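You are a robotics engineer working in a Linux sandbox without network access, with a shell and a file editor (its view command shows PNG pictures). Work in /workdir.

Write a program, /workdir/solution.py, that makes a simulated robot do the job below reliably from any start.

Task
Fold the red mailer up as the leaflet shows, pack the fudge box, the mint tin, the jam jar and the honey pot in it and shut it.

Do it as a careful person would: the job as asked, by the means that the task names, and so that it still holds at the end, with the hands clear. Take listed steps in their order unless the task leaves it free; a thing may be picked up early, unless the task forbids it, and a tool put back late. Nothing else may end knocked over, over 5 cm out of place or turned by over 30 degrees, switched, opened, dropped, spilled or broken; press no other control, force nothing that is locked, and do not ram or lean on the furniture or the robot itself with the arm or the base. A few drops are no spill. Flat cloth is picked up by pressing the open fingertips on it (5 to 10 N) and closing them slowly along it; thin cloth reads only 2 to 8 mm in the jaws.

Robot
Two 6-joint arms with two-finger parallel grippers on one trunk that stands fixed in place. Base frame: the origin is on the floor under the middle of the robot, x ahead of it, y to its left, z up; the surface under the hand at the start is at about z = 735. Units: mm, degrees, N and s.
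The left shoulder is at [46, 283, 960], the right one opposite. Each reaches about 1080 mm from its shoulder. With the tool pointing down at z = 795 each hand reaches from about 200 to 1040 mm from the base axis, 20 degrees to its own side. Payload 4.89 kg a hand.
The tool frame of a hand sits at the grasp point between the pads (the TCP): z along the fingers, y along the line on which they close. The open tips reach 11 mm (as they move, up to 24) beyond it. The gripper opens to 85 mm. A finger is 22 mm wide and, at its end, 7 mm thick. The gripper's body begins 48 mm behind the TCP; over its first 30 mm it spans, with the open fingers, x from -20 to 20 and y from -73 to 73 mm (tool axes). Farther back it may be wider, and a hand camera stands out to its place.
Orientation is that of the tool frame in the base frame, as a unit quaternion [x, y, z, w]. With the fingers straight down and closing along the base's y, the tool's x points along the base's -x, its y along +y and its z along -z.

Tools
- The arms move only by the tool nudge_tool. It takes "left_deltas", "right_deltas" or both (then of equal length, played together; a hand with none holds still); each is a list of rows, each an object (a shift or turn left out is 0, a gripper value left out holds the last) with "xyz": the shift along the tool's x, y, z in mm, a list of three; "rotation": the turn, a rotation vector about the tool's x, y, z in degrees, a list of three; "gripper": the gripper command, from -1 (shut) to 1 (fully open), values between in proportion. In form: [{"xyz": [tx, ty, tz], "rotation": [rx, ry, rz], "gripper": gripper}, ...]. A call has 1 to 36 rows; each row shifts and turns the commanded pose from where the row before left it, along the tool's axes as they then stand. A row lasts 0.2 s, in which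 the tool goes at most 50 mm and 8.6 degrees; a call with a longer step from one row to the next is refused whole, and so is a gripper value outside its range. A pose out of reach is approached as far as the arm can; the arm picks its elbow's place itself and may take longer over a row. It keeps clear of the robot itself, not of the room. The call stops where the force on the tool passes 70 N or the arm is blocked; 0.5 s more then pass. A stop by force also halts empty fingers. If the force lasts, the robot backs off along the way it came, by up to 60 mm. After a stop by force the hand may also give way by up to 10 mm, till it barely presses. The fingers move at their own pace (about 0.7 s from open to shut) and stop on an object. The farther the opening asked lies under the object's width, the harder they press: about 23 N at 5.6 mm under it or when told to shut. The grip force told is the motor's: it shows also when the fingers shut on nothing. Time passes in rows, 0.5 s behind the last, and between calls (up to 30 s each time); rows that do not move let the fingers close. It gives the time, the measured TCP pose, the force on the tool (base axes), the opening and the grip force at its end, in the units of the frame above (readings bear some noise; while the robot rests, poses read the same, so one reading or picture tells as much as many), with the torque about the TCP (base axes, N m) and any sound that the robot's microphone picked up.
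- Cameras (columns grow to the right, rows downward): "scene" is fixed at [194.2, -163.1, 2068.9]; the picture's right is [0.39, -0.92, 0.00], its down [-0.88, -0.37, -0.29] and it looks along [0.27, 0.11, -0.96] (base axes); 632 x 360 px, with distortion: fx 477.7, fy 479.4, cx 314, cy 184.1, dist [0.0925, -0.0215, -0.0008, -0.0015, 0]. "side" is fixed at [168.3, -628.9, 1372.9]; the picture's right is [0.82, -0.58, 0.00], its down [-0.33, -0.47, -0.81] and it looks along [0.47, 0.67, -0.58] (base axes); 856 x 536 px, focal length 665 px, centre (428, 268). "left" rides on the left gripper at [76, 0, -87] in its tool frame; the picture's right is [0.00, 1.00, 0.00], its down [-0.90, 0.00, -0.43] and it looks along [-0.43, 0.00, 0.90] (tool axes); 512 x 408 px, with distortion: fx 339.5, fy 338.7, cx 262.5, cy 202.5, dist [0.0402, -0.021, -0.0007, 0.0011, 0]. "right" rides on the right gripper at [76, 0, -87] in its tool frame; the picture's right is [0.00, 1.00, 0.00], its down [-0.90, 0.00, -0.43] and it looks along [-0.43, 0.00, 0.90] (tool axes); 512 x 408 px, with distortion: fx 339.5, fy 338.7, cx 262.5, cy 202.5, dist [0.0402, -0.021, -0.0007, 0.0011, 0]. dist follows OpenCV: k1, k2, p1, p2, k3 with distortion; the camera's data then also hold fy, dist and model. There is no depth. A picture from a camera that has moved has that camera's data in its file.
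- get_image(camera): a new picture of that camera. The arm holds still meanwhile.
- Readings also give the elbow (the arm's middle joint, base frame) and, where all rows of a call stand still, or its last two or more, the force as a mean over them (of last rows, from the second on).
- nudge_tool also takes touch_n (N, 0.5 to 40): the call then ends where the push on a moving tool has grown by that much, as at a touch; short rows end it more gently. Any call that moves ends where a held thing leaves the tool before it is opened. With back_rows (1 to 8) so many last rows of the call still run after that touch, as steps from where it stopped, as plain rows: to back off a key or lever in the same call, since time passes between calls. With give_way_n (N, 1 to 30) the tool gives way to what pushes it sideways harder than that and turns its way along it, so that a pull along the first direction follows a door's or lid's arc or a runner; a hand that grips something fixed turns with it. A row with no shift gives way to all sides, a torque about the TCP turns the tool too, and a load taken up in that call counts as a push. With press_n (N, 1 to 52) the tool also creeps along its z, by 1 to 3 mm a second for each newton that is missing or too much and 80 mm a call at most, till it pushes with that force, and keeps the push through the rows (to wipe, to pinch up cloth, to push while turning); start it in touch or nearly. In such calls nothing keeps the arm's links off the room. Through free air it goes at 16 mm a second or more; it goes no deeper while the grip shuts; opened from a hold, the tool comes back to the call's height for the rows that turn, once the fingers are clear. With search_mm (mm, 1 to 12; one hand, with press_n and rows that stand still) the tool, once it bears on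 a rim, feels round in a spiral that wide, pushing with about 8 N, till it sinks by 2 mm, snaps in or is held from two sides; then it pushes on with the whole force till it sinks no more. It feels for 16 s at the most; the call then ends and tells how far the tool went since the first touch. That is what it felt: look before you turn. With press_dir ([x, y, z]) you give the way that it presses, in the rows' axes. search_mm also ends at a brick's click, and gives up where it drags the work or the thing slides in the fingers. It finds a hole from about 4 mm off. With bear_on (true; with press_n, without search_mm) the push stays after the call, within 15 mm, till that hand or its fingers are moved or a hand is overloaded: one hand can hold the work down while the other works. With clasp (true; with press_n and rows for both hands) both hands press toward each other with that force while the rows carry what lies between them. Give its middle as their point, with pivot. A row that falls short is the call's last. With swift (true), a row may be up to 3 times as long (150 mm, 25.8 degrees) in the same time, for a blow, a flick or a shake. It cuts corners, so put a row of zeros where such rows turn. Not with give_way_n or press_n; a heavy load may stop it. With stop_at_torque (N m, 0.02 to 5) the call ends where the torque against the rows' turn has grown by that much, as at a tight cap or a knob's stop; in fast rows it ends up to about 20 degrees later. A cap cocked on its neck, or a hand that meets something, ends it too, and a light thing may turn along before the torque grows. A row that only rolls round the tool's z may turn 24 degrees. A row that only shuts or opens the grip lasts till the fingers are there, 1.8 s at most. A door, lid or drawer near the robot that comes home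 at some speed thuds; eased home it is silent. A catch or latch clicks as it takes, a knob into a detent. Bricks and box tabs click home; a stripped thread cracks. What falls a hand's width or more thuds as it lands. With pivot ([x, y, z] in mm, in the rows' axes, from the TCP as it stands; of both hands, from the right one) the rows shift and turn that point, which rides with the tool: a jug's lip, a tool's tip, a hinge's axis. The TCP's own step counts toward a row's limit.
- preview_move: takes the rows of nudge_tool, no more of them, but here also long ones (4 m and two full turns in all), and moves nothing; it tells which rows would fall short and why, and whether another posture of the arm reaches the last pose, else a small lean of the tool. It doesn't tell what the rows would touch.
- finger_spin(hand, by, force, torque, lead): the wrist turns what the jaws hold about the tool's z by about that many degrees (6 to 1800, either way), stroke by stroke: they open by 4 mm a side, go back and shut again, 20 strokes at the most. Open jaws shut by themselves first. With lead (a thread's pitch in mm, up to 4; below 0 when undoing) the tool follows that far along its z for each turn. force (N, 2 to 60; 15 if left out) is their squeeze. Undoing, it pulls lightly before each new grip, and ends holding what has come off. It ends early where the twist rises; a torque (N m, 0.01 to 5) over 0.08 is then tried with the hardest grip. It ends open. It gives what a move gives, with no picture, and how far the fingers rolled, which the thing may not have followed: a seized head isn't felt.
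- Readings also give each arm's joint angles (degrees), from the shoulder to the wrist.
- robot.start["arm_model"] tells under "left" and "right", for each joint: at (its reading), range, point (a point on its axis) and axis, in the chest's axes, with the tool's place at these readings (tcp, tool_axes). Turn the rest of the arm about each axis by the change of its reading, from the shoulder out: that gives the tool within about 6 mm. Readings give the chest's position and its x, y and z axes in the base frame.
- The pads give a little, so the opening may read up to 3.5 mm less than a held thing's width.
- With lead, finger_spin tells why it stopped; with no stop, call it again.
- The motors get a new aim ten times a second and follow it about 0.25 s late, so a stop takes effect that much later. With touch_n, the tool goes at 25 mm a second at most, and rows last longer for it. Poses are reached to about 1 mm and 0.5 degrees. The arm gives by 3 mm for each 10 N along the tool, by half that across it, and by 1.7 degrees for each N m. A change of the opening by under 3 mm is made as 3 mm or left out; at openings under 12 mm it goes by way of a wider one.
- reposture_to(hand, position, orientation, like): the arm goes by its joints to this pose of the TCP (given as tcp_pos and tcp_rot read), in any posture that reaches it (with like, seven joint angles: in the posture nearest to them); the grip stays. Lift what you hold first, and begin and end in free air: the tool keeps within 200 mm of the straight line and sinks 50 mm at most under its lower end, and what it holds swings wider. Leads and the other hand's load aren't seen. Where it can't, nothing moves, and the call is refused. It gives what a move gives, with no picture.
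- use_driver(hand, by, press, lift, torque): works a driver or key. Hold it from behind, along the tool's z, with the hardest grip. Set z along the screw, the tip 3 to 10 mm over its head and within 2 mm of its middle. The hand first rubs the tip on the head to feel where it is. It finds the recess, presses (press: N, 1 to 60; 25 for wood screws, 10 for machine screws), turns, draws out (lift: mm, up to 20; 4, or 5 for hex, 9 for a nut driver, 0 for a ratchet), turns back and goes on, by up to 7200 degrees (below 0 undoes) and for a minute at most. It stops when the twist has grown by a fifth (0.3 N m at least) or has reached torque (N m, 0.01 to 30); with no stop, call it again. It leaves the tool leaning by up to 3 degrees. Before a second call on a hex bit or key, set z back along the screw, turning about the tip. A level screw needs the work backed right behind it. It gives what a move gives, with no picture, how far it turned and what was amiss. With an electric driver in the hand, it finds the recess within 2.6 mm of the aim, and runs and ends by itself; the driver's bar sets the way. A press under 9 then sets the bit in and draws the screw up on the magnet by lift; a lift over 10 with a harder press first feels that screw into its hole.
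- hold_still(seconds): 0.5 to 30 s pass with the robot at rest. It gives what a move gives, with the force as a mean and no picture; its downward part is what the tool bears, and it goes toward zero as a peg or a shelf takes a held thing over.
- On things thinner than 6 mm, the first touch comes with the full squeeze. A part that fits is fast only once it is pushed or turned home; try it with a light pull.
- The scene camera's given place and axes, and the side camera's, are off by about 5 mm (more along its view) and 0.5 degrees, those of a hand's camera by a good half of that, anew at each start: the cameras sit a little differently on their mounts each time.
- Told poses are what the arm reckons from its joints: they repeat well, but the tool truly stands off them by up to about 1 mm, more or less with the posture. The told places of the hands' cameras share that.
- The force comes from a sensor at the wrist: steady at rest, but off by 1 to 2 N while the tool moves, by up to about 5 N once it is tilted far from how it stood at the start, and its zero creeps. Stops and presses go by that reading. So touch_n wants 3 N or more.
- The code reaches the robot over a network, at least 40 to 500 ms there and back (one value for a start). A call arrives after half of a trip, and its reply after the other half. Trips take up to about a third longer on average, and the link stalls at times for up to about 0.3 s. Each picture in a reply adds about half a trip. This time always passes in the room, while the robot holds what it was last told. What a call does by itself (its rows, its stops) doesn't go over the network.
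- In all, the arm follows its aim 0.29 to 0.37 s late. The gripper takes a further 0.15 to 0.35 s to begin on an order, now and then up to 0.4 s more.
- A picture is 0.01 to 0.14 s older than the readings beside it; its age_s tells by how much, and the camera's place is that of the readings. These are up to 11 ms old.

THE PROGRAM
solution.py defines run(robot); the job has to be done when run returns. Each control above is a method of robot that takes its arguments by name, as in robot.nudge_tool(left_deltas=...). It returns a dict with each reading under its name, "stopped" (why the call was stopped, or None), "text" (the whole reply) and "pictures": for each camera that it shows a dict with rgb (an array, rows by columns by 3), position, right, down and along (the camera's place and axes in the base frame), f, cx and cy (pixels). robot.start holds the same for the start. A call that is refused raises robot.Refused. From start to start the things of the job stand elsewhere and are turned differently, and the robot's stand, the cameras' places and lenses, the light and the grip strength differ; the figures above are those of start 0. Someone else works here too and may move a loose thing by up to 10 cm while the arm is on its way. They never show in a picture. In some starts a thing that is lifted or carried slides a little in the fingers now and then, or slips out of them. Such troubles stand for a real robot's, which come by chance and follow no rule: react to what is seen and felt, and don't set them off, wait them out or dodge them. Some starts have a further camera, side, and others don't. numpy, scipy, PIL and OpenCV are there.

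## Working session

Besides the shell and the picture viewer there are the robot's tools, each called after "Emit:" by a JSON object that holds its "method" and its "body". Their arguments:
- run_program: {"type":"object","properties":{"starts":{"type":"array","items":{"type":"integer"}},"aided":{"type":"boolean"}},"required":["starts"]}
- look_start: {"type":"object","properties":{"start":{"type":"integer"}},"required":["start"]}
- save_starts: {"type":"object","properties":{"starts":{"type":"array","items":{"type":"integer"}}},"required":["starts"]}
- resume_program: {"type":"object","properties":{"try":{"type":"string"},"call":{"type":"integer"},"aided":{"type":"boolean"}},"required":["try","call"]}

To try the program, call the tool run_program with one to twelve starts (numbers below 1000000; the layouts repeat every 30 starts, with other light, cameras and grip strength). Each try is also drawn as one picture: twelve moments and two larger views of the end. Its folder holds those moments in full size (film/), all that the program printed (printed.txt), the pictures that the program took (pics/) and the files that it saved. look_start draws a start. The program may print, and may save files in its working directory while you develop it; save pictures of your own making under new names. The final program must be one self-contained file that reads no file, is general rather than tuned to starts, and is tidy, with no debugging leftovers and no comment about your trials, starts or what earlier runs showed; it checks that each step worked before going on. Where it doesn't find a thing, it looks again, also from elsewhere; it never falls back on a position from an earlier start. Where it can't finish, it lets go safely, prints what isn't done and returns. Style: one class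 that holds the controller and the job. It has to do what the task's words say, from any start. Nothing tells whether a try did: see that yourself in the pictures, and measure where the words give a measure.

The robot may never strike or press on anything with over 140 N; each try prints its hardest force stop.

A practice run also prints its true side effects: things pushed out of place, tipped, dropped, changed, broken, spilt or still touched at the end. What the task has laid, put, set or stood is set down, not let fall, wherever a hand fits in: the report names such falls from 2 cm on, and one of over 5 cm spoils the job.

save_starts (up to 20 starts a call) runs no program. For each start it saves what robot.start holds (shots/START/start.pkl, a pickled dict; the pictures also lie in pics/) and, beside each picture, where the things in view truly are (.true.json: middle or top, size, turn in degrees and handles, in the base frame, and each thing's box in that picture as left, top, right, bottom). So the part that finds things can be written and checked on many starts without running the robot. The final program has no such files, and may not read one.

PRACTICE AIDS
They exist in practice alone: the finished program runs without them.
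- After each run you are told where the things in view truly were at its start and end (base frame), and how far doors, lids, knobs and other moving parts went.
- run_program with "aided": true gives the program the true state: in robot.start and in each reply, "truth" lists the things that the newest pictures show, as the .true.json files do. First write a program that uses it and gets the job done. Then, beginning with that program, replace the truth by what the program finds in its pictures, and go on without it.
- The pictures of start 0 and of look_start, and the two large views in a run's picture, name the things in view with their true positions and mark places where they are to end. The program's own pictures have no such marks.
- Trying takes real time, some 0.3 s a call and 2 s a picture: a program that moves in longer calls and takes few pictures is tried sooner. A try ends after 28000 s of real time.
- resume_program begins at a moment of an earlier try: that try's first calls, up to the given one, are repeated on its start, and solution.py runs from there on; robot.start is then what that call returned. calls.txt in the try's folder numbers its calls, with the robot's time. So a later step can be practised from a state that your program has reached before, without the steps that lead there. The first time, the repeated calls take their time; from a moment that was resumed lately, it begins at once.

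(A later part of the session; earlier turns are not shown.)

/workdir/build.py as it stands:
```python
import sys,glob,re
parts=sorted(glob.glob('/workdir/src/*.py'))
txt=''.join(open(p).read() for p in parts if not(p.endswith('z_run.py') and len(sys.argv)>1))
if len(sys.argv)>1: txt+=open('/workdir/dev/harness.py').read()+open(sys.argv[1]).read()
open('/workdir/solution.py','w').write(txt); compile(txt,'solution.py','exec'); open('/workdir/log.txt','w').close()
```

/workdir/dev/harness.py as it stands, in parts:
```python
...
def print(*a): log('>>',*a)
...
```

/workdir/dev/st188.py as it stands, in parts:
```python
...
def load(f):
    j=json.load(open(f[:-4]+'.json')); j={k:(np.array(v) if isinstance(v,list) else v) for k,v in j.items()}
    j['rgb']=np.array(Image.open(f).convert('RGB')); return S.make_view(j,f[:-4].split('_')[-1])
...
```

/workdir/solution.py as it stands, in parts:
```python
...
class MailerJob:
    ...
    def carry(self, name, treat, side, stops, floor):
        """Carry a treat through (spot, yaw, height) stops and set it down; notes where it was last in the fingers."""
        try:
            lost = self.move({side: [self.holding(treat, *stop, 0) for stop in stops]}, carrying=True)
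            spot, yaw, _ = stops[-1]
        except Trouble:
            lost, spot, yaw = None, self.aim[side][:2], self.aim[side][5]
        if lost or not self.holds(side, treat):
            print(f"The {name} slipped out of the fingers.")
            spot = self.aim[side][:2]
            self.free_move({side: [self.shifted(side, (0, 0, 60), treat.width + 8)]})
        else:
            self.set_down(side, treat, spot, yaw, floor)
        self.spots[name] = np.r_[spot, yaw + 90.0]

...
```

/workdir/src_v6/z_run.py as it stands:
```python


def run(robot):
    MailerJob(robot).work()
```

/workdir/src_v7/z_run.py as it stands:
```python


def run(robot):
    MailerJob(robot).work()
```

Emit:
{"method": "resume_program", "body": {"try": "076_start188", "call": 306}}

```text
start 188: the program ran to its end; ended at 842 s after 60 calls; force stops 0; side effects: none; picture: runs/082_start188/film.png
truly, at the start (base frame, mm): red mailer middle [634.0, -87.0, 736.0], turned -23.0 degrees; fudge box middle [446.0, -455.0, 746.0], turned 163.0 degrees; red mailer inside top [636.0, -84.0, 738.0], turned -23.0 degrees; mint tin middle [758.0, -289.0, 747.0], turned -76.0 degrees; jam jar middle [659.0, 313.0, 753.0], turned -14.0 degrees; honey pot middle [509.0, 289.0, 753.0], turned -89.0 degrees; red mailer left lid wing middle [606.0, 127.0, 736.0], turned to 0.0 degrees (shut 90.0, open 0.0); red mailer right front ear middle [711.0, -220.0, 736.0], turned to -0.0 degrees (shut 90.0, open 0.0); red mailer left back ear middle [558.0, 45.0, 736.0], turned to 0.0 degrees (shut 90.0, open 0.0); red mailer front wall middle [598.0, -172.0, 736.0], turned to 0.0 degrees (shut 90.0, open 0.0); red mailer left wall top middle [483.0, -22.0, 736.0],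 turned to 0.0 degrees (shut 90.0, open 0.0); red mailer left inner wall middle [451.0, -9.0, 736.0], turned to 0.0 degrees (shut 90.0, open 0.0); red mailer left outer wall middle [515.0, -36.0, 736.0], turned to 0.0 degrees (shut 90.0, open 0.0); red mailer lid middle [707.0, 82.0, 736.0], turned to -0.0 degrees (shut 90.0, open 0.0); red mailer back wall middle [671.0, -2.0, 736.0], turned to -0.0 degrees (shut 90.0, open 0.0); red mailer right outer wall middle [754.0, -138.0, 736.0], turned to 0.0 degrees (shut 90.0, open 0.0)
truly, at the end (base frame, mm): red mailer middle [496.0, -21.0, 736.0], turned -91.0 degrees; fudge box middle [470.0, -34.0, 749.0], turned 89.0 degrees; red mailer inside top [500.0, -21.0, 738.0], turned -91.0 degrees; mint tin middle [525.0, 7.0, 750.0], turned -82.0 degrees; jam jar middle [526.0, -53.0, 756.0], turned -15.0 degrees; honey pot middle [474.0, 27.0, 756.0], turned -90.0 degrees; red mailer left wall top middle [498.0, 75.0, 800.0], turned to 83.1 degrees (shut 90.0, open 0.0); red mailer right wall top middle [495.0, -116.0, 800.0], turned to 87.4 degrees (shut 90.0, open 0.0); red mailer right outer wall middle [495.0, -119.0, 768.0], turned to 89.6 degrees (shut 90.0, open 0.0); red mailer left outer wall middle [498.0, 78.0, 768.0], turned to 89.6 degrees (shut 90.0, open 0.0); red mailer left inner wall middle [498.0, 71.0, 769.0], turned to 96.2 degrees (shut 90.0, open 0.0); red mailer right inner wall middle [495.0, -112.0, 769.0], turned to 91.9 degrees (shut 90.0, open 0.0); red mailer left lid wing middle [498.0, 66.0, 774.0], turned to 91.2 degrees (shut 90.0, open 0.0); red mailer right lid wing middle [495.0, -107.0, 774.0], turned to 92.3 degrees (shut 90.0, open 0.0); red mailer lid middle [497.0, -21.0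, 797.0], turned to 91.3 degrees (shut 90.0, open 0.0); red mailer front wall middle [434.0, -20.0, 768.0], turned to 89.3 degrees (shut 90.0, open 0.0)
truly, parts that move: red mailer left lid wing turns from 90 (shut) to 0 (open) degrees: 0 at the start, -1.5 to 157.4 on the way, 91.2 at the end; red mailer right front ear turns from 90 (shut) to 0 (open) degrees: -0 at the start, -0 to 90.9 on the way, 89.6 at the end; red mailer left back ear turns from 90 (shut) to 0 (open) degrees: 0 at the start, 0 to 90.9 on the way, 89.9 at the end; red mailer front wall turns from 90 (shut) to 0 (open) degrees: 0 at the start, 0 to 89.6 on the way, 89.3 at the end; red mailer left wall top turns from 90 (shut) to 0 (open) degrees: 0 at the start, 0 to 84.9 on the way, 83.1 at the end; red mailer left inner wall turns from 90 (shut) to 0 (open) degrees: 0 at the start, 0 to 96.2 on the way, 96.2 at the end; red mailer left outer wall turns from 90 (shut) to 0 (open) degrees: 0 at the start, 0 to 90.4 on the way, 89.6 at the end; red mailer lid turns from 90 (shut) to 0 (open) degrees: -0 at the start, -21.1 to 91.3 on the way, 91.3 at the end
```

```bash
cd /workdir && cp dev/final_076.py solution.py; cat runs/082_start188/mylog.txt | sed -E 's/ [lr](FE|BE|O|T|I)=[0-9-]+(\/[0-9-]+)?//g' | cut -c1-200; grep -H "slipped" runs/*/printed.txt runs/*/mylog.txt 2>/dev/null | sed -E 's#runs/##; s#/(printed|mylog).txt##; s#>> ##; s# out of the fingers.##' | sort | uniq -c; for s in 159 163; do grep -B7 -A3 "slipped" runs/075_start$s/moves.txt | cut -c1-260 | head -24; done
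```

```text
----------- 17:37:48
!! c1 <lambda>
>> Backing off: the hand that pins the mailer down slid off it
== t703 c8 inspect:experiment box[494.1 -20.7 -90.6]  [199 195]/[207 202] FW=90 BW=89 TUCK=3
== t706 c11 inspect:shut box[493.8 -20.8 -90.6]  [215 205]/[219 215] FW=90 BW=89 TUCK=3
== t738 c23 inspect:fold_wing box[494.2 -20.5 -90.7]  [209 217]/[218 226] FW=90 BW=88 TUCK=3 rW=91
== t771 c35 inspect:fold_wing box[494.7 -21.4 -90.7]  [219 216]/[227 224] FW=90 BW=88 TUCK=3 rW=92 lW=90
== t842 c60 inspect:shut_lid box[496.1 -20.3 -90.7]  [194 202]/[198 204] FW=90 BW=89 LID=106 TUCK=86 rW=94 lW=90
real 209 robot 842
      1 066_start122:The fudge box slipped
      1 066_start123:The jam jar slipped
      1 066_start124:The fudge box slipped
      1 066_start126:The mint tin slipped
      1 066_start129:The jam jar slipped
      1 066_start130:The honey pot slipped
      1 066_start132:The mint tin slipped
      1 066_start133:The honey pot slipped
      1 066_start145:The fudge box slipped
      1 075_start159:The fudge box slipped
      2 075_start163:The fudge box slipped
      1 076_start186:The fudge box slipped
      1 076_start194:The fudge box slipped
      1 076_start206:The fudge box slipped
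c55 pick t97.1 R tip[30.5 -259.9  45.4] e[-0.6 -1.5 -1. ] F[0.3 -0.2 0.4] w85.0 
c56 pick t99.2 R tip[30.6 -259.7  11.7] e[-0.5 -1.3 -0.7] F[0.4 0.6 0.7] w85.0 
c57 pick t101.7 R tip[30.7 -259.6  6.8] e[-0.5 -1.3 -0.4] F[0.1 -0.1 3.2] w70.6 
c58 pick t102.9 R tip[30.7 -259.7  21.3] e[-0.4 -1.3 -0.9] F[-0.2 0.2 0.1] w70.6 
   t103 c58 picked fudge box [ 499.9 -192.2   41.6] true None yaw -48 w 70.6
   stop: carry shift_treat stopped in row 10 (right hand): the held thing left the tool; the commanded pose is now the measured one
c59 carry t105.7 R tip[302.4 -267.7  15.1] e[0. 0. 0.] F[0.6 -0.7 0.4] w21.4 stopped in row 10 (right hand): the held thing left the tool; the commanded pose is now the measured one
>> The fudge box slipped out of the fingers.
c60 carry t106.9 R tip[302.3 -267.6  85.6] e[-0.1 0.1 -0.2] F[0.9 0. 0.2] w78.4 
c61 shift_treat t109.7 R tip[97.1 -403.6 405.6] e[-0.7 -0.1 0. ] F[1. -0.6 -0.3] w85.0 
c62 look t113.1 R tip[124.7 -75.7 357.3] e[-0.4 -0. -0.3] F[0.7 0.3 -0.1] w85.0 L tip[126.2 205.4 357.3] e[1.1 -0.1 -0.3] F[0.9 -0.7 0.4] w85.0 
c29 pick t59.7 R tip[214.8 357.8 46. ] e[0.1 0.7 -0.5] F[0.1 -0.2 0.1] w85.2 
c30 pick t62.0 R tip[213.8 358.  12.5] e[-0.9 0.9 0. ] F[0.1 0.4 -0.1] w85.2 
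c31 pick t64.6 R tip[214. 358.  7.2] e[-0.7 0.9 0.2] F[0.1 0.2 0. ] w69.9 
c32 pick t66.0 R tip[214.7 357.7 21.7] e[-0.1 0.6 -0.3] F[0.3 -0.4 -1.4] w69.9 
   t66 c32 picked fudge box [ 472.  -296.4   12.1] true None yaw -78 w 69.9
   stop: carry shift_treat stopped in row 7 (right hand): the held thing left the tool; the commanded pose is now the measured one
c33 carry t68.4 R tip[214. 420.5 46.3] e[0. 0. 0.] F[0.2 -0.2 -0.7] w7.2 stopped in row 7 (right hand): the held thing left the tool; the commanded pose is now the measured one
>> The fudge box slipped out of the fingers.
c34 carry t69.8 R tip[214.3 420.4 117.2] e[0.3 -0.1 0. ] F[0.5 -1.1 -1.1] w78.3 
c35 shift_treat t72.3 R tip[239.1 403.2 405.4] e[0.6 -0.3 -0.2] F[-0.2 0.6 0. ] w85.2 
c36 look t75.3 R tip[245.6 164.7 175.3] e[0.4 0.1 -0.5] F[1.  0.2 -0.4] w85.2 
--
c56 pick t113.7 R tip[213.5 382.2 46.6] e[-0.4 -0.5 0.1] F[0.6 0. 0.4] w85.2 
c57 pick t116.0 R tip[213.6 382.5 12.7] e[-0.2 -0.2 0.2] F[-0. -0.3 0.1] w85.2 
c58 pick t118.1 R tip[213.6 382.5  7.4] e[-0.2 -0.2 0.4] F[0.3 -0.1 -0.5] w69.9 
c59 pick t119.5 R tip[213.6 382.3 22.5] e[-0.3 -0.4 0.5] F[0.3 0.2 -2.1] w69.9 
   t120 c59 picked fudge box [ 475.6 -321.7   30.7] true None yaw -59 w 69.9
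   stop: carry shift_treat stopped in row 6 (right hand): the held thing left the tool; the commanded pose is now the measured one
c60 carry t121.6 R tip[223. 433.3 46.7] e[0. 0. 0.] F[0.6 -0.2 -0.4] w15.9 stopped in row 6 (right hand): the held thing left the tool; the commanded pose is now the measured one
>> The fudge box slipped out of the fingers.
c61 carry t123.6 R tip[223. 433.4 117.6] e[0. 0.1 0.2] F[0.4 -0.6 -1.3] w78.0 
c62 shift_treat t126.1 R tip[239.6 403.5 405.6] e[0.9 0.1 0. ] F[-0.2 0.6 -1.3] w85.2 
c63 look t129.7 R tip[20.3 252.1 357.9] e[0.2 -0.  0.2] F[0.7 0.1 -0.8] w85.2 L tip[20.2 -122.7 356.8] e[0. -0.6 -0.9] F[0.1 0.4 0.2] w85.2 
```

```bash
cd /workdir && grep -n -i "slip" dev/final_064.py; grep -H -E "stop: (carry|shift_treat|put_in)|(carry|shift_treat|put_in) t[0-9].*left the tool" runs/*/mylog.txt runs/*/moves.txt 2>/dev/null | cut -d: -f1 | sed -E 's#runs/##; s#/.*##' | sort -u | tr '\n' ' '; echo; grep -h -c "picked" runs/0[3-7]*/mylog.txt | paste -sd+ | bc; grep -H "picked" runs/075*/mylog.txt | awk '{print $5,$6}' | sort | uniq -c; for s in 163; do grep -E "picked|slipped" runs/075_start$s/mylog.txt | cut -c1-120; done; for s in 186 194 206; do echo $s; python3 - <<EOF
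import glob,json
fs=sorted(glob.glob('runs/076_start$s/pics/*.json'))
out=[]
for f in fs:
    j=json.load(open(f)); n=f.split('/')[-1][:-5]
    if n.endswith(('left','right')) and j['position'][2]<960: out.append((n,[round(v) for v in j['position'][:2]]))
print(out)
EOF
done
```

```text
1111:            print(f"The {name} slipped out of the fingers.")
075_start159 075_start163 
     24 fudge box
     19 honey pot
     21 jam jar
     19 mint tin
   t66 c32 picked fudge box [ 472.  -296.4   12.1] true None yaw -78 w 69.9
>> The fudge box slipped out of the fingers.
   t86 c43 picked mint tin [ 458.4 -108.7   29.5] true None yaw 0 w 48.0
   t120 c59 picked fudge box [ 475.6 -321.7   30.7] true None yaw -59 w 69.9
>> The fudge box slipped out of the fingers.
   t149 c73 picked fudge box [ 476.  -330.9   38.5] true None yaw -52 w 69.9
   t678 c273 picked fudge box [ 468.8 -411.5   90. ] true None yaw 0 w 69.9
   t707 c288 picked mint tin [ 589.5 -410.5   29.7] true None yaw 0 w 48.0
   t738 c303 picked jam jar [728.5 450.9  90. ] true None yaw 0 w 38.4
   t768 c318 picked honey pot [530.6 440.7  90. ] true None yaw 0 w 38.7
186
[('035_right', [407, -240]), ('049_left', [714, 282]), ('075_right', [411, -266]), ('092_right', [499, -200]), ('093_left', [503, 256]), ('285_right', [407, -409]), ('301_right', [593, -342]), ('317_left', [662, 326]), ('333_left', [622, 394])]
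194
[('035_left', [404, 210]), ('052_right', [504, -334]), ('070_right', [774, -267]), ('072_left', [377, 201]), ('082_right', [422, -314]), ('083_left', [458, 140]), ('283_right', [595, -407]), ('301_right', [536, -352]), ('317_right', [452, -426]), ('333_left', [586, 309]), ('349_left', [452, 374])]
206
[('034_left', [620, 442]), ('051_right', [746, -224]), ('065_right', [622, -153]), ('072_right', [539, -186]), ('090_right', [580, -153]), ('091_left', [638, 308]), ('101_right', [934, -284]), ('102_left', [642, 250]), ('121_right', [720, -384]), ('122_left', [546, 182]), ('314_right', [735, -383]), ('329_right', [599, -453]), ('345_left', [723, 285]), ('361_left', [642, 476])]bash: bc: command not found
```

```bash
cd /workdir && diff <(sed -n '/- packing/,/- shutting/p' dev/final_064.py) <(sed -n '/- packing/,/- shutting/p' dev/final_076.py); diff <(grep -A6 "^TREATS" dev/final_064.py) <(grep -A6 "^TREATS" dev/final_076.py); for r in $(ls runs | cut -c1-3 | sort -u); do n=$(ls -d runs/${r}_* | wc -l); if [ $n -ge 4 ]; then echo -n "$r: "; ls -d runs/${r}_* | sed 's/.*start//' | tr '\n' ' '; echo " picks=$(cat runs/${r}_*/mylog.txt 2>/dev/null | grep -c 'picked')"; fi; done; grep -A3 "picked fudge" runs/075_start163/moves.txt | grep -E "carry" | cut -c1-120; grep -A2 "picked" runs/075_start1{52,54}/moves.txt | grep carry | cut -c1-150 | head -14
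```

```text
058: 12 18 2 4  picks=0
059: 0 1 10 11 13 14 3 5 6 7 8 9  picks=0
060: 0 1 18 3 5 7  picks=27
061: 33 34 35 40 43 47 48 51 55 56 58 59  picks=59
063: 62 64 72 75 77 79 81 82 84 85 86 88  picks=78
064: 101 104 106 110 113 115 117 90 91 96 98 99  picks=0
066: 120 121 122 123 124 126 129 130 132 133 143 145  picks=74
075: 152 154 157 159 163 166 169 171 172 175 177 178  picks=83
076: 180 181 183 185 186 188 190 191 194 195 203 206  picks=0
   stop: carry shift_treat stopped in row 7 (right hand): the held thing left the tool; the commanded pose is now the me
c33 carry t68.4 R tip[214. 420.5 46.3] e[0. 0. 0.] F[0.2 -0.2 -0.7] w7.2 stopped in row 7 (right hand): the held thing l
   stop: carry shift_treat stopped in row 6 (right hand): the held thing left the tool; the commanded pose is now the me
c60 carry t121.6 R tip[223. 433.3 46.7] e[0. 0. 0.] F[0.6 -0.2 -0.4] w15.9 stopped in row 6 (right hand): the held thing
c74 carry t152.3 R tip[229.8 468.9 21.9] e[-0.2 -0.8 -0.1] F[-0. -1.2 -1.2] w69.9 
c274 carry t681.9 R tip[16.2 -26.6 30.4] e[0.2 -0.6 0.4] F[0.3 -0.5 -0.7] w69.9 
runs/075_start152/moves.txt-c33 carry t70.4 R tip[382.  27.7 22. ] e[0.5 0.4 0. ] F[0.1 -0.1 -0.6] w69.9 
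runs/075_start152/moves.txt-c46 carry t95.5 L tip[331. -56.4 38.6] e[0.4 1.1 0.5] F[0.2 0.3 -0.6] w38.4 
runs/075_start152/moves.txt-c59 carry t118.9 R tip[471. -182.9  25.6] e[1.2 1.1 1.7] F[0.4 -0.1 0.2] w48.4 
runs/075_start152/moves.txt-c241 carry t610.9 R tip[15.9 -25.3 29.2] e[-0.1 0.8 -0.8] F[-0.1 0.4 -0.4] w69.9 
runs/075_start152/moves.txt-c256 carry t642.0 R tip[-26.4 31.8 32. ] e[-0.3 0.3 0.1] F[-1.2 -0.6 -0.4] w48.0 
runs/075_start152/moves.txt-c271 carry t672.6 L tip[-35.6 31.4 43. ] e[-0.5 -1.1 0.5] F[0.2 0. -0.4] w38.7 
runs/075_start152/moves.txt-c286 carry t703.2 L tip[45.5 -24.1 46. ] e[0.5 -0.2 -0.1] F[-0.5 0.4 -0.7] w38.4 
runs/075_start154/moves.txt-c33 carry t61.6 L tip[-277.6 317.5  38.1] e[0.3 -0.1 0. ] F[0.3 -0.8 0.2] w38.5 
runs/075_start154/moves.txt-c46 carry t86.8 L tip[-290.1 150.6  34.1] e[-0.5 0.3 -0.4] F[0.4 0.3 0. ] w38.0 
runs/075_start154/moves.txt-c244 carry t593.4 R tip[16.5 -24.9 29.7] e[0.5 1. -0.3] F[1.7 0.2 -0.5] w69.9 
runs/075_start154/moves.txt-c259 carry t621.7 R tip[-25.7 31.3 31.8] e[0.3 -0.2 -0.1] F[1. 0.2 0.6] w48.1 
runs/075_start154/moves.txt-c280 carry t656.6 L tip[-34.3 31.3 42.9] e[0.8 -1.3 0.3] F[-1.4 -0.6 0.3] w38.5 
runs/075_start154/moves.txt-c295 carry t683.9 L tip[44.9 -24.1 46.2] e[-0.1 -0.1 0.1] F[-0.2 0.2 -0.2] w38.5 
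```

```bash
cd /workdir && python3 build.py && awk 'length>120' solution.py | wc -l && diff dev/final_076.py solution.py; cp solution.py dev/final_083.py
```

```text
0
499a500,502
>             if any(f"{HAND[side]}_still pressing" in reply["text"] and self.force(side)[2] < 10.0
>                    for side in HAND if side not in batch):
>                 raise Trouble("the hand that pins the mailer down slid off it")
1270,1271d1272
<             if self.force(RIGHT)[2] < 15.0:
<                 raise Trouble("the holding hand slid off the wall")
```

Emit:
{"method": "run_program", "body": {"starts": [222,227,228,230,234,239,1238,4567,31339,90002,500005,777766]}}

```text
start 222: the program ran to its end; ended at 769 s after 342 calls; force stops 0; side effects: none; picture: runs/083_start222/film.png
truly, at the start (base frame, mm): red mailer middle [547.0, -91.0, 736.0], turned -13.0 degrees; fudge box middle [581.0, -454.0, 746.0], turned -105.0 degrees; red mailer inside top [548.0, -87.0, 738.0], turned -13.0 degrees; mint tin middle [729.0, -276.0, 747.0], turned -95.0 degrees; jam jar middle [701.0, 261.0, 753.0], turned -151.0 degrees; honey pot middle [554.0, 241.0, 753.0], turned 88.0 degrees; red mailer lid middle [587.0, 89.0, 736.0], turned to -0.0 degrees (shut 90.0, open 0.0); red mailer left lid wing middle [479.0, 114.0, 736.0], turned to 0.0 degrees (shut 90.0, open 0.0); red mailer tuck flap middle [606.0, 175.0, 736.0], turned to -0.0 degrees (shut 90.0, open 0.0); red mailer back wall middle [567.0, 0.0, 736.0], turned to -0.0 degrees (shut 90.0, open 0.0); red mailer left back ear middle [447.0, 25.0, 736.0], turned to 0.0 degrees (shut 90.0, open 0.0); red mailer right lid wing middle [695.0, 66.0, 736.0], turned to 0.0 degrees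 (shut 90.0, open 0.0); red mailer right front ear middle [646.0, -207.0, 736.0], turned to -0.0 degrees (shut 90.0, open 0.0); red mailer right back ear middle [686.0, -28.0, 736.0], turned to 0.0 degrees (shut 90.0, open 0.0); red mailer left outer wall middle [420.0, -63.0, 736.0], turned to -0.0 degrees (shut 90.0, open 0.0); red mailer front wall middle [527.0, -182.0, 736.0], turned to 0.0 degrees (shut 90.0, open 0.0)
truly, at the end (base frame, mm): red mailer middle [500.0, -18.0, 736.0], turned -90.0 degrees; fudge box middle [472.0, -33.0, 749.0], turned -89.0 degrees; red mailer inside top [504.0, -18.0, 738.0], turned -90.0 degrees; mint tin middle [529.0, 10.0, 750.0], turned -95.0 degrees; jam jar middle [530.0, -53.0, 756.0], turned -150.0 degrees; honey pot middle [475.0, 28.0, 756.0], turned 89.0 degrees; red mailer left wall top middle [500.0, 77.0, 800.0], turned to 83.1 degrees (shut 90.0, open 0.0); red mailer right wall top middle [501.0, -113.0, 800.0], turned to 86.2 degrees (shut 90.0, open 0.0); red mailer left outer wall middle [500.0, 81.0, 768.0], turned to 89.6 degrees (shut 90.0, open 0.0); red mailer right outer wall middle [501.0, -116.0, 768.0], turned to 89.6 degrees (shut 90.0, open 0.0); red mailer left front ear middle [465.0, 77.0, 767.0], turned to 89.5 degrees (shut 90.0, open 0.0); red mailer left inner wall middle [500.0, 73.0, 769.0], turned to 96.2 degrees (shut 90.0, open 0.0); red mailer right front ear middle [467.0, -113.0, 767.0], turned to 89.7 degrees (shut 90.0, open 0.0); red mailer left lid wing middle [500.0, 69.0, 774.0], turned to 90.6 degrees (shut 90.0, open 0.0); red mailer right inner wall middle [501.0, -109.0, 769.0], turned to 93.2 degrees (shut 90.0, open 0.0); red mailer left back ear middle [533.0, 77.0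, 766.0], turned to 89.6 degrees (shut 90.0, open 0.0)
truly, parts that move: red mailer lid turns from 90 (shut) to 0 (open) degrees: -0 at the start, -19.3 to 91.2 on the way, 91.2 at the end; red mailer left lid wing turns from 90 (shut) to 0 (open) degrees: 0 at the start, -1.7 to 158.4 on the way, 90.6 at the end; red mailer tuck flap turns from 90 (shut) to 0 (open) degrees: -0 at the start, -23.1 to 110.7 on the way, 88.4 at the end; red mailer back wall turns from 90 (shut) to 0 (open) degrees: -0 at the start, -0.1 to 153 on the way, 91 at the end; red mailer left back ear turns from 90 (shut) to 0 (open) degrees: 0 at the start, -45.7 to 163.6 on the way, 89.6 at the end; red mailer right lid wing turns from 90 (shut) to 0 (open) degrees: 0 at the start, 0 to 158.8 on the way, 91.4 at the end; red mailer right front ear turns from 90 (shut) to 0 (open) degrees: -0 at the start, -34.4 to 169 on the way, 89.7 at the end; red mailer right back ear turns from 90 (shut) to 0 (open) degrees: 0 at the start, -45.7 to 164.4 on the way, 89.6 at the end
The mailer is folded, packed and shut.

start 227: the program ran to its end; ended at 836 s after 354 calls; force stops 0; side effects: none; picture: runs/083_start227/film.png
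truly, at the start (base frame, mm): red mailer middle [484.0, -23.0, 736.0], turned -87.0 degrees; fudge box middle [399.0, -291.0, 746.0], turned 69.0 degrees; red mailer inside top [488.0, -23.0, 738.0], turned -87.0 degrees; mint tin middle [447.0, -459.0, 747.0], turned 38.0 degrees; jam jar middle [398.0, 224.0, 753.0], turned -23.0 degrees; honey pot middle [472.0, 334.0, 753.0], turned -60.0 degrees; red mailer right inner wall middle [496.0, -222.0, 736.0], turned to 0.0 degrees (shut 90.0, open 0.0); red mailer right wall top middle [494.0, -188.0, 736.0], turned to 0.0 degrees (shut 90.0, open 0.0); red mailer right back ear middle [583.0, -140.0, 736.0], turned to 0.0 degrees (shut 90.0, open 0.0); red mailer right outer wall middle [492.0, -153.0, 736.0], turned to 0.0 degrees (shut 90.0, open 0.0); red mailer right lid wing middle [676.0, -122.0, 736.0], turned to 0.0 degrees (shut 90.0, open 0.0); red mailer left lid wing middle [663.0, 99.0, 736.0], turned to 0.0 degrees (shut 90.0, open 0.0); red mailer right front ear middle [400.0, -151.0, 736.0], turned to -0.0 degrees (shut 90.0, open 0.0); red mailer left back ear middle [568.0, 105.0, 736.0], turned to 0.0 degrees (shut 90.0, open 0.0); red mailer back wall middle [577.0, -17.0, 736.0], turned to -0.0 degrees (shut 90.0, open 0.0); red mailer left inner wall middle [472.0, 176.0, 736.0], turned to 0.0 degrees (shut 90.0, open 0.0)
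truly, at the end (base frame, mm): red mailer middle [520.0, 3.0, 736.0], turned -92.0 degrees; fudge box middle [492.0, -11.0, 749.0], turned 88.0 degrees; red mailer inside top [524.0, 3.0, 738.0], turned -92.0 degrees; mint tin middle [551.0, 29.0, 750.0], turned -39.0 degrees; jam jar middle [548.0, -33.0, 756.0], turned -26.0 degrees; honey pot middle [497.0, 49.0, 756.0], turned -62.0 degrees; red mailer left wall top middle [524.0, 98.0, 800.0], turned to 86.0 degrees (shut 90.0, open 0.0); red mailer right wall top middle [517.0, -92.0, 800.0], turned to 86.5 degrees (shut 90.0, open 0.0); red mailer left outer wall middle [524.0, 101.0, 768.0], turned to 89.6 degrees (shut 90.0, open 0.0); red mailer right outer wall middle [517.0, -95.0, 768.0], turned to 89.6 degrees (shut 90.0, open 0.0); red mailer left inner wall middle [524.0, 94.0, 769.0], turned to 93.4 degrees (shut 90.0, open 0.0); red mailer left lid wing middle [524.0, 89.0, 774.0], turned to 92.3 degrees (shut 90.0, open 0.0); red mailer right inner wall middle [517.0, -88.0, 769.0], turned to 92.9 degrees (shut 90.0, open 0.0); red mailer right front ear middle [482.0, -91.0, 767.0], turned to 89.6 degrees (shut 90.0, open 0.0); red mailer right lid wing middle [518.0, -83.0, 774.0], turned to 92.7 degrees (shut 90.0, open 0.0); red mailer right back ear middle [550.0, -93.0, 766.0], turned to 89.6 degrees (shut 90.0, open 0.0)
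truly, parts that move: red mailer right inner wall turns from 90 (shut) to 0 (open) degrees: 0 at the start, 0 to 138.4 on the way, 92.9 at the end; red mailer right wall top turns from 90 (shut) to 0 (open) degrees: 0 at the start, 0 to 88.1 on the way, 86.5 at the end; red mailer right back ear turns from 90 (shut) to 0 (open) degrees: 0 at the start, -45.3 to 165.4 on the way, 89.6 at the end; red mailer right outer wall turns from 90 (shut) to 0 (open) degrees: 0 at the start, -0.1 to 90.5 on the way, 89.6 at the end; red mailer right lid wing turns from 90 (shut) to 0 (open) degrees: 0 at the start, 0 to 160.1 on the way, 92.7 at the end; red mailer left lid wing turns from 90 (shut) to 0 (open) degrees: 0 at the start, -1.7 to 159.1 on the way, 92.3 at the end; red mailer right front ear turns from 90 (shut) to 0 (open) degrees: -0 at the start, -34.4 to 168.7 on the way, 89.6 at the end; red mailer left back ear turns from 90 (shut) to 0 (open) degrees: 0 at the start, -45.3 to 165.8 on the way, 89.9 at the end
The mailer is folded, packed and shut.

start 228: the program ran to its end; ended at 857 s after 368 calls; force stops 0; side effects: none; picture: runs/083_start228/film.png
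truly, at the start (base frame, mm): red mailer middle [607.0, -13.0, 736.0], turned 99.0 degrees; fudge box middle [530.0, -286.0, 746.0], turned 57.0 degrees; red mailer inside top [604.0, -14.0, 738.0], turned 99.0 degrees; mint tin middle [521.0, -416.0, 747.0], turned 3.0 degrees; jam jar middle [420.0, 199.0, 753.0], turned 166.0 degrees; honey pot middle [573.0, 313.0, 753.0], turned -99.0 degrees; red mailer right inner wall middle [577.0, 184.0, 736.0], turned to 0.0 degrees (shut 90.0, open 0.0); red mailer right wall top middle [582.0, 150.0, 736.0], turned to 0.0 degrees (shut 90.0, open 0.0); red mailer right front ear middle [679.0, 122.0, 736.0], turned to -0.0 degrees (shut 90.0, open 0.0); red mailer right outer wall middle [588.0, 115.0, 736.0], turned to 0.0 degrees (shut 90.0, open 0.0); red mailer left back ear middle [536.0, -148.0, 736.0], turned to 0.0 degrees (shut 90.0, open 0.0); red mailer left lid wing middle [441.0, -151.0, 736.0], turned to 0.0 degrees (shut 90.0, open 0.0); red mailer left inner wall middle [638.0, -210.0, 736.0], turned to 0.0 degrees (shut 90.0, open 0.0); red mailer left wall top middle [633.0, -176.0, 736.0], turned to 0.0 degrees (shut 90.0, open 0.0); red mailer left outer wall middle [627.0, -141.0, 736.0], turned to 0.0 degrees (shut 90.0, open 0.0); red mailer right back ear middle [498.0, 94.0, 736.0], turned to 0.0 degrees (shut 90.0, open 0.0)
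truly, at the end (base frame, mm): red mailer middle [517.0, -1.0, 736.0], turned -93.0 degrees; fudge box middle [492.0, -16.0, 749.0], turned 87.0 degrees; red mailer inside top [521.0, -1.0, 738.0], turned -93.0 degrees; mint tin middle [550.0, 23.0, 750.0], turned 15.0 degrees; jam jar middle [547.0, -38.0, 756.0], turned 73.0 degrees; honey pot middle [495.0, 47.0, 756.0], turned -102.0 degrees; red mailer left wall top middle [522.0, 95.0, 800.0], turned to 86.9 degrees (shut 90.0, open 0.0); red mailer right wall top middle [513.0, -96.0, 800.0], turned to 83.7 degrees (shut 90.0, open 0.0); red mailer left outer wall middle [522.0, 98.0, 768.0], turned to 89.6 degrees (shut 90.0, open 0.0); red mailer left front ear middle [487.0, 96.0, 767.0], turned to 89.5 degrees (shut 90.0, open 0.0); red mailer right outer wall middle [512.0, -99.0, 768.0], turned to 89.6 degrees (shut 90.0, open 0.0); red mailer left inner wall middle [522.0, 91.0, 769.0], turned to 92.4 degrees (shut 90.0, open 0.0); red mailer left lid wing middle [522.0, 85.0, 774.0], turned to 93.3 degrees (shut 90.0, open 0.0); red mailer right inner wall middle [513.0, -92.0, 769.0], turned to 95.6 degrees (shut 90.0, open 0.0); red mailer right front ear middle [478.0, -94.0, 767.0], turned to 89.7 degrees (shut 90.0, open 0.0); red mailer right back ear middle [546.0, -97.0, 766.0], turned to 89.9 degrees (shut 90.0, open 0.0)
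truly, parts that move: red mailer right inner wall turns from 90 (shut) to 0 (open) degrees: 0 at the start, 0 to 138.7 on the way, 95.6 at the end; red mailer right wall top turns from 90 (shut) to 0 (open) degrees: 0 at the start, 0 to 85.4 on the way, 83.7 at the end; red mailer right front ear turns from 90 (shut) to 0 (open) degrees: -0 at the start, -37.2 to 168.7 on the way, 89.7 at the end; red mailer right outer wall turns from 90 (shut) to 0 (open) degrees: 0 at the start, 0 to 90.6 on the way, 89.6 at the end; red mailer left back ear turns from 90 (shut) to 0 (open) degrees: 0 at the start, -45 to 165.8 on the way, 89.6 at the end; red mailer left lid wing turns from 90 (shut) to 0 (open) degrees: 0 at the start, -1.6 to 161 on the way, 93.3 at the end; red mailer left inner wall turns from 90 (shut) to 0 (open) degrees: 0 at the start, 0 to 139.4 on the way, 92.4 at the end; red mailer left wall top turns from 90 (shut) to 0 (open) degrees: 0 at the start, -0.7 to 89 on the way, 86.9 at the end
The mailer is folded, packed and shut.

start 230: the program ran to its end; ended at 838 s after 398 calls; force stops 0; side effects: none; picture: runs/083_start230/film.png
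truly, at the start (base frame, mm): red mailer middle [618.0, -79.0, 736.0], turned -122.0 degrees; fudge box middle [509.0, -356.0, 746.0], turned -97.0 degrees; red mailer inside top [621.0, -81.0, 738.0], turned -122.0 degrees; mint tin middle [644.0, -367.0, 747.0], turned -135.0 degrees; jam jar middle [692.0, 266.0, 753.0], turned -63.0 degrees; honey pot middle [550.0, 293.0, 753.0], turned 71.0 degrees; red mailer right wall top middle [532.0, -220.0, 736.0], turned to 0.0 degrees (shut 90.0, open 0.0); red mailer right inner wall middle [514.0, -249.0, 736.0], turned to 0.0 degrees (shut 90.0, open 0.0); red mailer right outer wall middle [550.0, -190.0, 736.0], turned to 0.0 degrees (shut 90.0, open 0.0); red mailer right back ear middle [632.0, -232.0, 736.0], turned to 0.0 degrees (shut 90.0, open 0.0); red mailer right front ear middle [476.0, -136.0, 736.0], turned to -0.0 degrees (shut 90.0, open 0.0); red mailer right lid wing middle [718.0, -270.0, 736.0], turned to 0.0 degrees (shut 90.0, open 0.0); red mailer back wall middle [697.0, -128.0, 736.0], turned to -0.0 degrees (shut 90.0, open 0.0); red mailer lid middle [775.0, -176.0, 736.0], turned to -0.0 degrees (shut 90.0, open 0.0); red mailer front wall middle [539.0, -31.0, 736.0], turned to 0.0 degrees (shut 90.0, open 0.0); red mailer left front ear middle [604.0, 73.0, 736.0], turned to -0.0 degrees (shut 90.0, open 0.0)
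truly, at the end (base frame, mm): red mailer middle [548.0, -25.0, 736.0], turned -94.0 degrees; fudge box middle [518.0, -39.0, 749.0], turned -93.0 degrees; red mailer inside top [552.0, -26.0, 738.0], turned -94.0 degrees; mint tin middle [578.0, -1.0, 750.0], turned -138.0 degrees; jam jar middle [575.0, -60.0, 756.0], turned -65.0 degrees; honey pot middle [526.0, 22.0, 756.0], turned 68.0 degrees; red mailer right wall top middle [542.0, -120.0, 800.0], turned to 86.5 degrees (shut 90.0, open 0.0); red mailer left wall top middle [554.0, 70.0, 800.0], turned to 88.3 degrees (shut 90.0, open 0.0); red mailer right outer wall middle [542.0, -124.0, 768.0], turned to 89.6 degrees (shut 90.0, open 0.0); red mailer left outer wall middle [554.0, 73.0, 768.0], turned to 89.6 degrees (shut 90.0, open 0.0); red mailer left front ear middle [519.0, 72.0, 767.0], turned to 89.5 degrees (shut 90.0, open 0.0); red mailer right inner wall middle [542.0, -117.0, 769.0], turned to 92.8 degrees (shut 90.0, open 0.0); red mailer right lid wing middle [543.0, -111.0, 774.0], turned to 92.2 degrees (shut 90.0, open 0.0); red mailer right back ear middle [575.0, -122.0, 766.0], turned to 90.0 degrees (shut 90.0, open 0.0); red mailer right front ear middle [508.0, -118.0, 767.0], turned to 90.0 degrees (shut 90.0, open 0.0); red mailer left inner wall middle [553.0, 66.0, 769.0], turned to 91.0 degrees (shut 90.0, open 0.0)
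truly, parts that move: red mailer right wall top turns from 90 (shut) to 0 (open) degrees: 0 at the start, 0 to 88.2 on the way, 86.5 at the end; red mailer right inner wall turns from 90 (shut) to 0 (open) degrees: 0 at the start, -0.1 to 138.5 on the way, 92.8 at the end; red mailer right outer wall turns from 90 (shut) to 0 (open) degrees: 0 at the start, 0 to 90.5 on the way, 89.6 at the end; red mailer right back ear turns from 90 (shut) to 0 (open) degrees: 0 at the start, -43.9 to 163.1 on the way, 90 at the end; red mailer right front ear turns from 90 (shut) to 0 (open) degrees: -0 at the start, -35.6 to 170.3 on the way, 90 at the end; red mailer right lid wing turns from 90 (shut) to 0 (open) degrees: 0 at the start, 0 to 159.4 on the way, 92.2 at the end; red mailer back wall turns from 90 (shut) to 0 (open) degrees: -0 at the start, -0.1 to 152.6 on the way, 90.9 at the end; red mailer lid turns from 90 (shut) to 0 (open) degrees: -0 at the start, -19 to 91.4 on the way, 91.3 at the end
The mailer is folded, packed and shut.

start 234: the program ran to its end; ended at 803 s after 377 calls; force stops 0; side effects: none; picture: runs/083_start234/film.png
truly, at the start (base frame, mm): red mailer middle [632.0, -33.0, 736.0], turned -106.0 degrees; fudge box middle [790.0, -281.0, 746.0], turned -128.0 degrees; red mailer inside top [636.0, -35.0, 738.0], turned -106.0 degrees; mint tin middle [729.0, -393.0, 747.0], turned -12.0 degrees; jam jar middle [522.0, 284.0, 753.0], turned -61.0 degrees; honey pot middle [605.0, 282.0, 753.0], turned 97.0 degrees; red mailer right inner wall middle [576.0, -225.0, 736.0], turned to 0.0 degrees (shut 90.0, open 0.0); red mailer right wall top middle [586.0, -192.0, 736.0], turned to 0.0 degrees (shut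 90.0, open 0.0); red mailer right outer wall middle [596.0, -158.0, 736.0], turned to 0.0 degrees (shut 90.0, open 0.0); red mailer left front ear middle [578.0, 110.0, 736.0], turned to -0.0 degrees (shut 90.0, open 0.0); red mailer left inner wall middle [688.0, 158.0, 736.0], turned to 0.0 degrees (shut 90.0, open 0.0); red mailer right front ear middle [510.0, -125.0, 736.0], turned to -0.0 degrees (shut 90.0, open 0.0); red mailer left wall top middle [678.0, 125.0, 736.0], turned to 0.0 degrees (shut 90.0, open 0.0); red mailer right back ear middle [686.0, -177.0, 736.0], turned to 0.0 degrees (shut 90.0, open 0.0); red mailer left outer wall middle [669.0, 91.0, 736.0], turned to 0.0 degrees (shut 90.0, open 0.0); red mailer right lid wing middle [779.0, -191.0, 736.0], turned to 0.0 degrees (shut 90.0, open 0.0)
truly, at the end (base frame, mm): red mailer middle [579.0, -55.0, 736.0], turned -91.0 degrees; fudge box middle [552.0, -71.0, 749.0], turned -91.0 degrees; red mailer inside top [583.0, -55.0, 738.0], turned -91.0 degrees; mint tin middle [608.0, -29.0, 750.0], turned -13.0 degrees; jam jar middle [605.0, -92.0, 756.0], turned -62.0 degrees; honey pot middle [553.0, -8.0, 756.0], turned 97.0 degrees; red mailer left wall top middle [580.0, 40.0, 800.0], turned to 86.8 degrees (shut 90.0, open 0.0); red mailer right wall top middle [577.0, -150.0, 800.0], turned to 86.0 degrees (shut 90.0, open 0.0); red mailer left outer wall middle [580.0, 44.0, 768.0], turned to 89.6 degrees (shut 90.0, open 0.0); red mailer right outer wall middle [577.0, -154.0, 768.0], turned to 89.6 degrees (shut 90.0, open 0.0); red mailer left front ear middle [545.0, 41.0, 767.0], turned to 89.5 degrees (shut 90.0, open 0.0); red mailer left inner wall middle [580.0, 36.0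, 769.0], turned to 92.6 degrees (shut 90.0, open 0.0); red mailer right front ear middle [543.0, -149.0, 767.0], turned to 89.9 degrees (shut 90.0, open 0.0); red mailer left lid wing middle [580.0, 31.0, 774.0], turned to 92.1 degrees (shut 90.0, open 0.0); red mailer right inner wall middle [577.0, -146.0, 769.0], turned to 93.3 degrees (shut 90.0, open 0.0); red mailer right lid wing middle [578.0, -141.0, 774.0], turned to 91.4 degrees (shut 90.0, open 0.0)
truly, parts that move: red mailer right inner wall turns from 90 (shut) to 0 (open) degrees: 0 at the start, 0 to 138.4 on the way, 93.3 at the end; red mailer right wall top turns from 90 (shut) to 0 (open) degrees: 0 at the start, 0 to 87.6 on the way, 86 at the end; red mailer right outer wall turns from 90 (shut) to 0 (open) degrees: 0 at the start, 0 to 90.5 on the way, 89.6 at the end; red mailer left front ear turns from 90 (shut) to 0 (open) degrees: -0 at the start, -32 to 168 on the way, 89.5 at the end; red mailer left inner wall turns from 90 (shut) to 0 (open) degrees: 0 at the start, 0 to 139.3 on the way, 92.6 at the end; red mailer right front ear turns from 90 (shut) to 0 (open) degrees: -0 at the start, -32 to 167.8 on the way, 89.9 at the end; red mailer left wall top turns from 90 (shut) to 0 (open) degrees: 0 at the start, -0.7 to 88.6 on the way, 86.8 at the end; red mailer right back ear turns from 90 (shut) to 0 (open) degrees: 0 at the start, -43.1 to 164.2 on the way, 90 at the end
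The mailer is folded, packed and shut.

start 239: the program ran to its end; ended at 818 s after 342 calls; force stops 0; side effects: none; picture: runs/083_start239/film.png
truly, at the start (base frame, mm): red mailer middle [627.0, -70.0, 736.0], turned -105.0 degrees; fudge box middle [595.0, -334.0, 746.0], turned 157.0 degrees; red mailer inside top [631.0, -71.0, 738.0], turned -105.0 degrees; mint tin middle [857.0, -343.0, 747.0], turned -158.0 degrees; jam jar middle [640.0, 252.0, 753.0], turned 70.0 degrees; honey pot middle [785.0, 184.0, 753.0], turned 102.0 degrees; red mailer right inner wall middle [576.0, -263.0, 736.0], turned to 0.0 degrees (shut 90.0, open 0.0); red mailer right wall top middle [585.0, -229.0, 736.0], turned to 0.0 degrees (shut 90.0, open 0.0); red mailer right back ear middle [684.0, -212.0, 736.0], turned to 0.0 degrees (shut 90.0, open 0.0); red mailer right outer wall middle [593.0, -196.0, 736.0], turned to 0.0 degrees (shut 90.0, open 0.0); red mailer left front ear middle [569.0, 72.0, 736.0], turned to -0.0 degrees (shut 90.0, open 0.0); red mailer right lid wing middle [778.0, -224.0, 736.0], turned to 0.0 degrees (shut 90.0, open 0.0); red mailer left inner wall middle [678.0, 123.0, 736.0], turned to 0.0 degrees (shut 90.0, open 0.0); red mailer left wall top middle [669.0, 89.0, 736.0], turned to 0.0 degrees (shut 90.0, open 0.0); red mailer right front ear middle [507.0, -165.0, 736.0], turned to -0.0 degrees (shut 90.0, open 0.0); red mailer left outer wall middle [660.0, 56.0, 736.0], turned to 0.0 degrees (shut 90.0, open 0.0)
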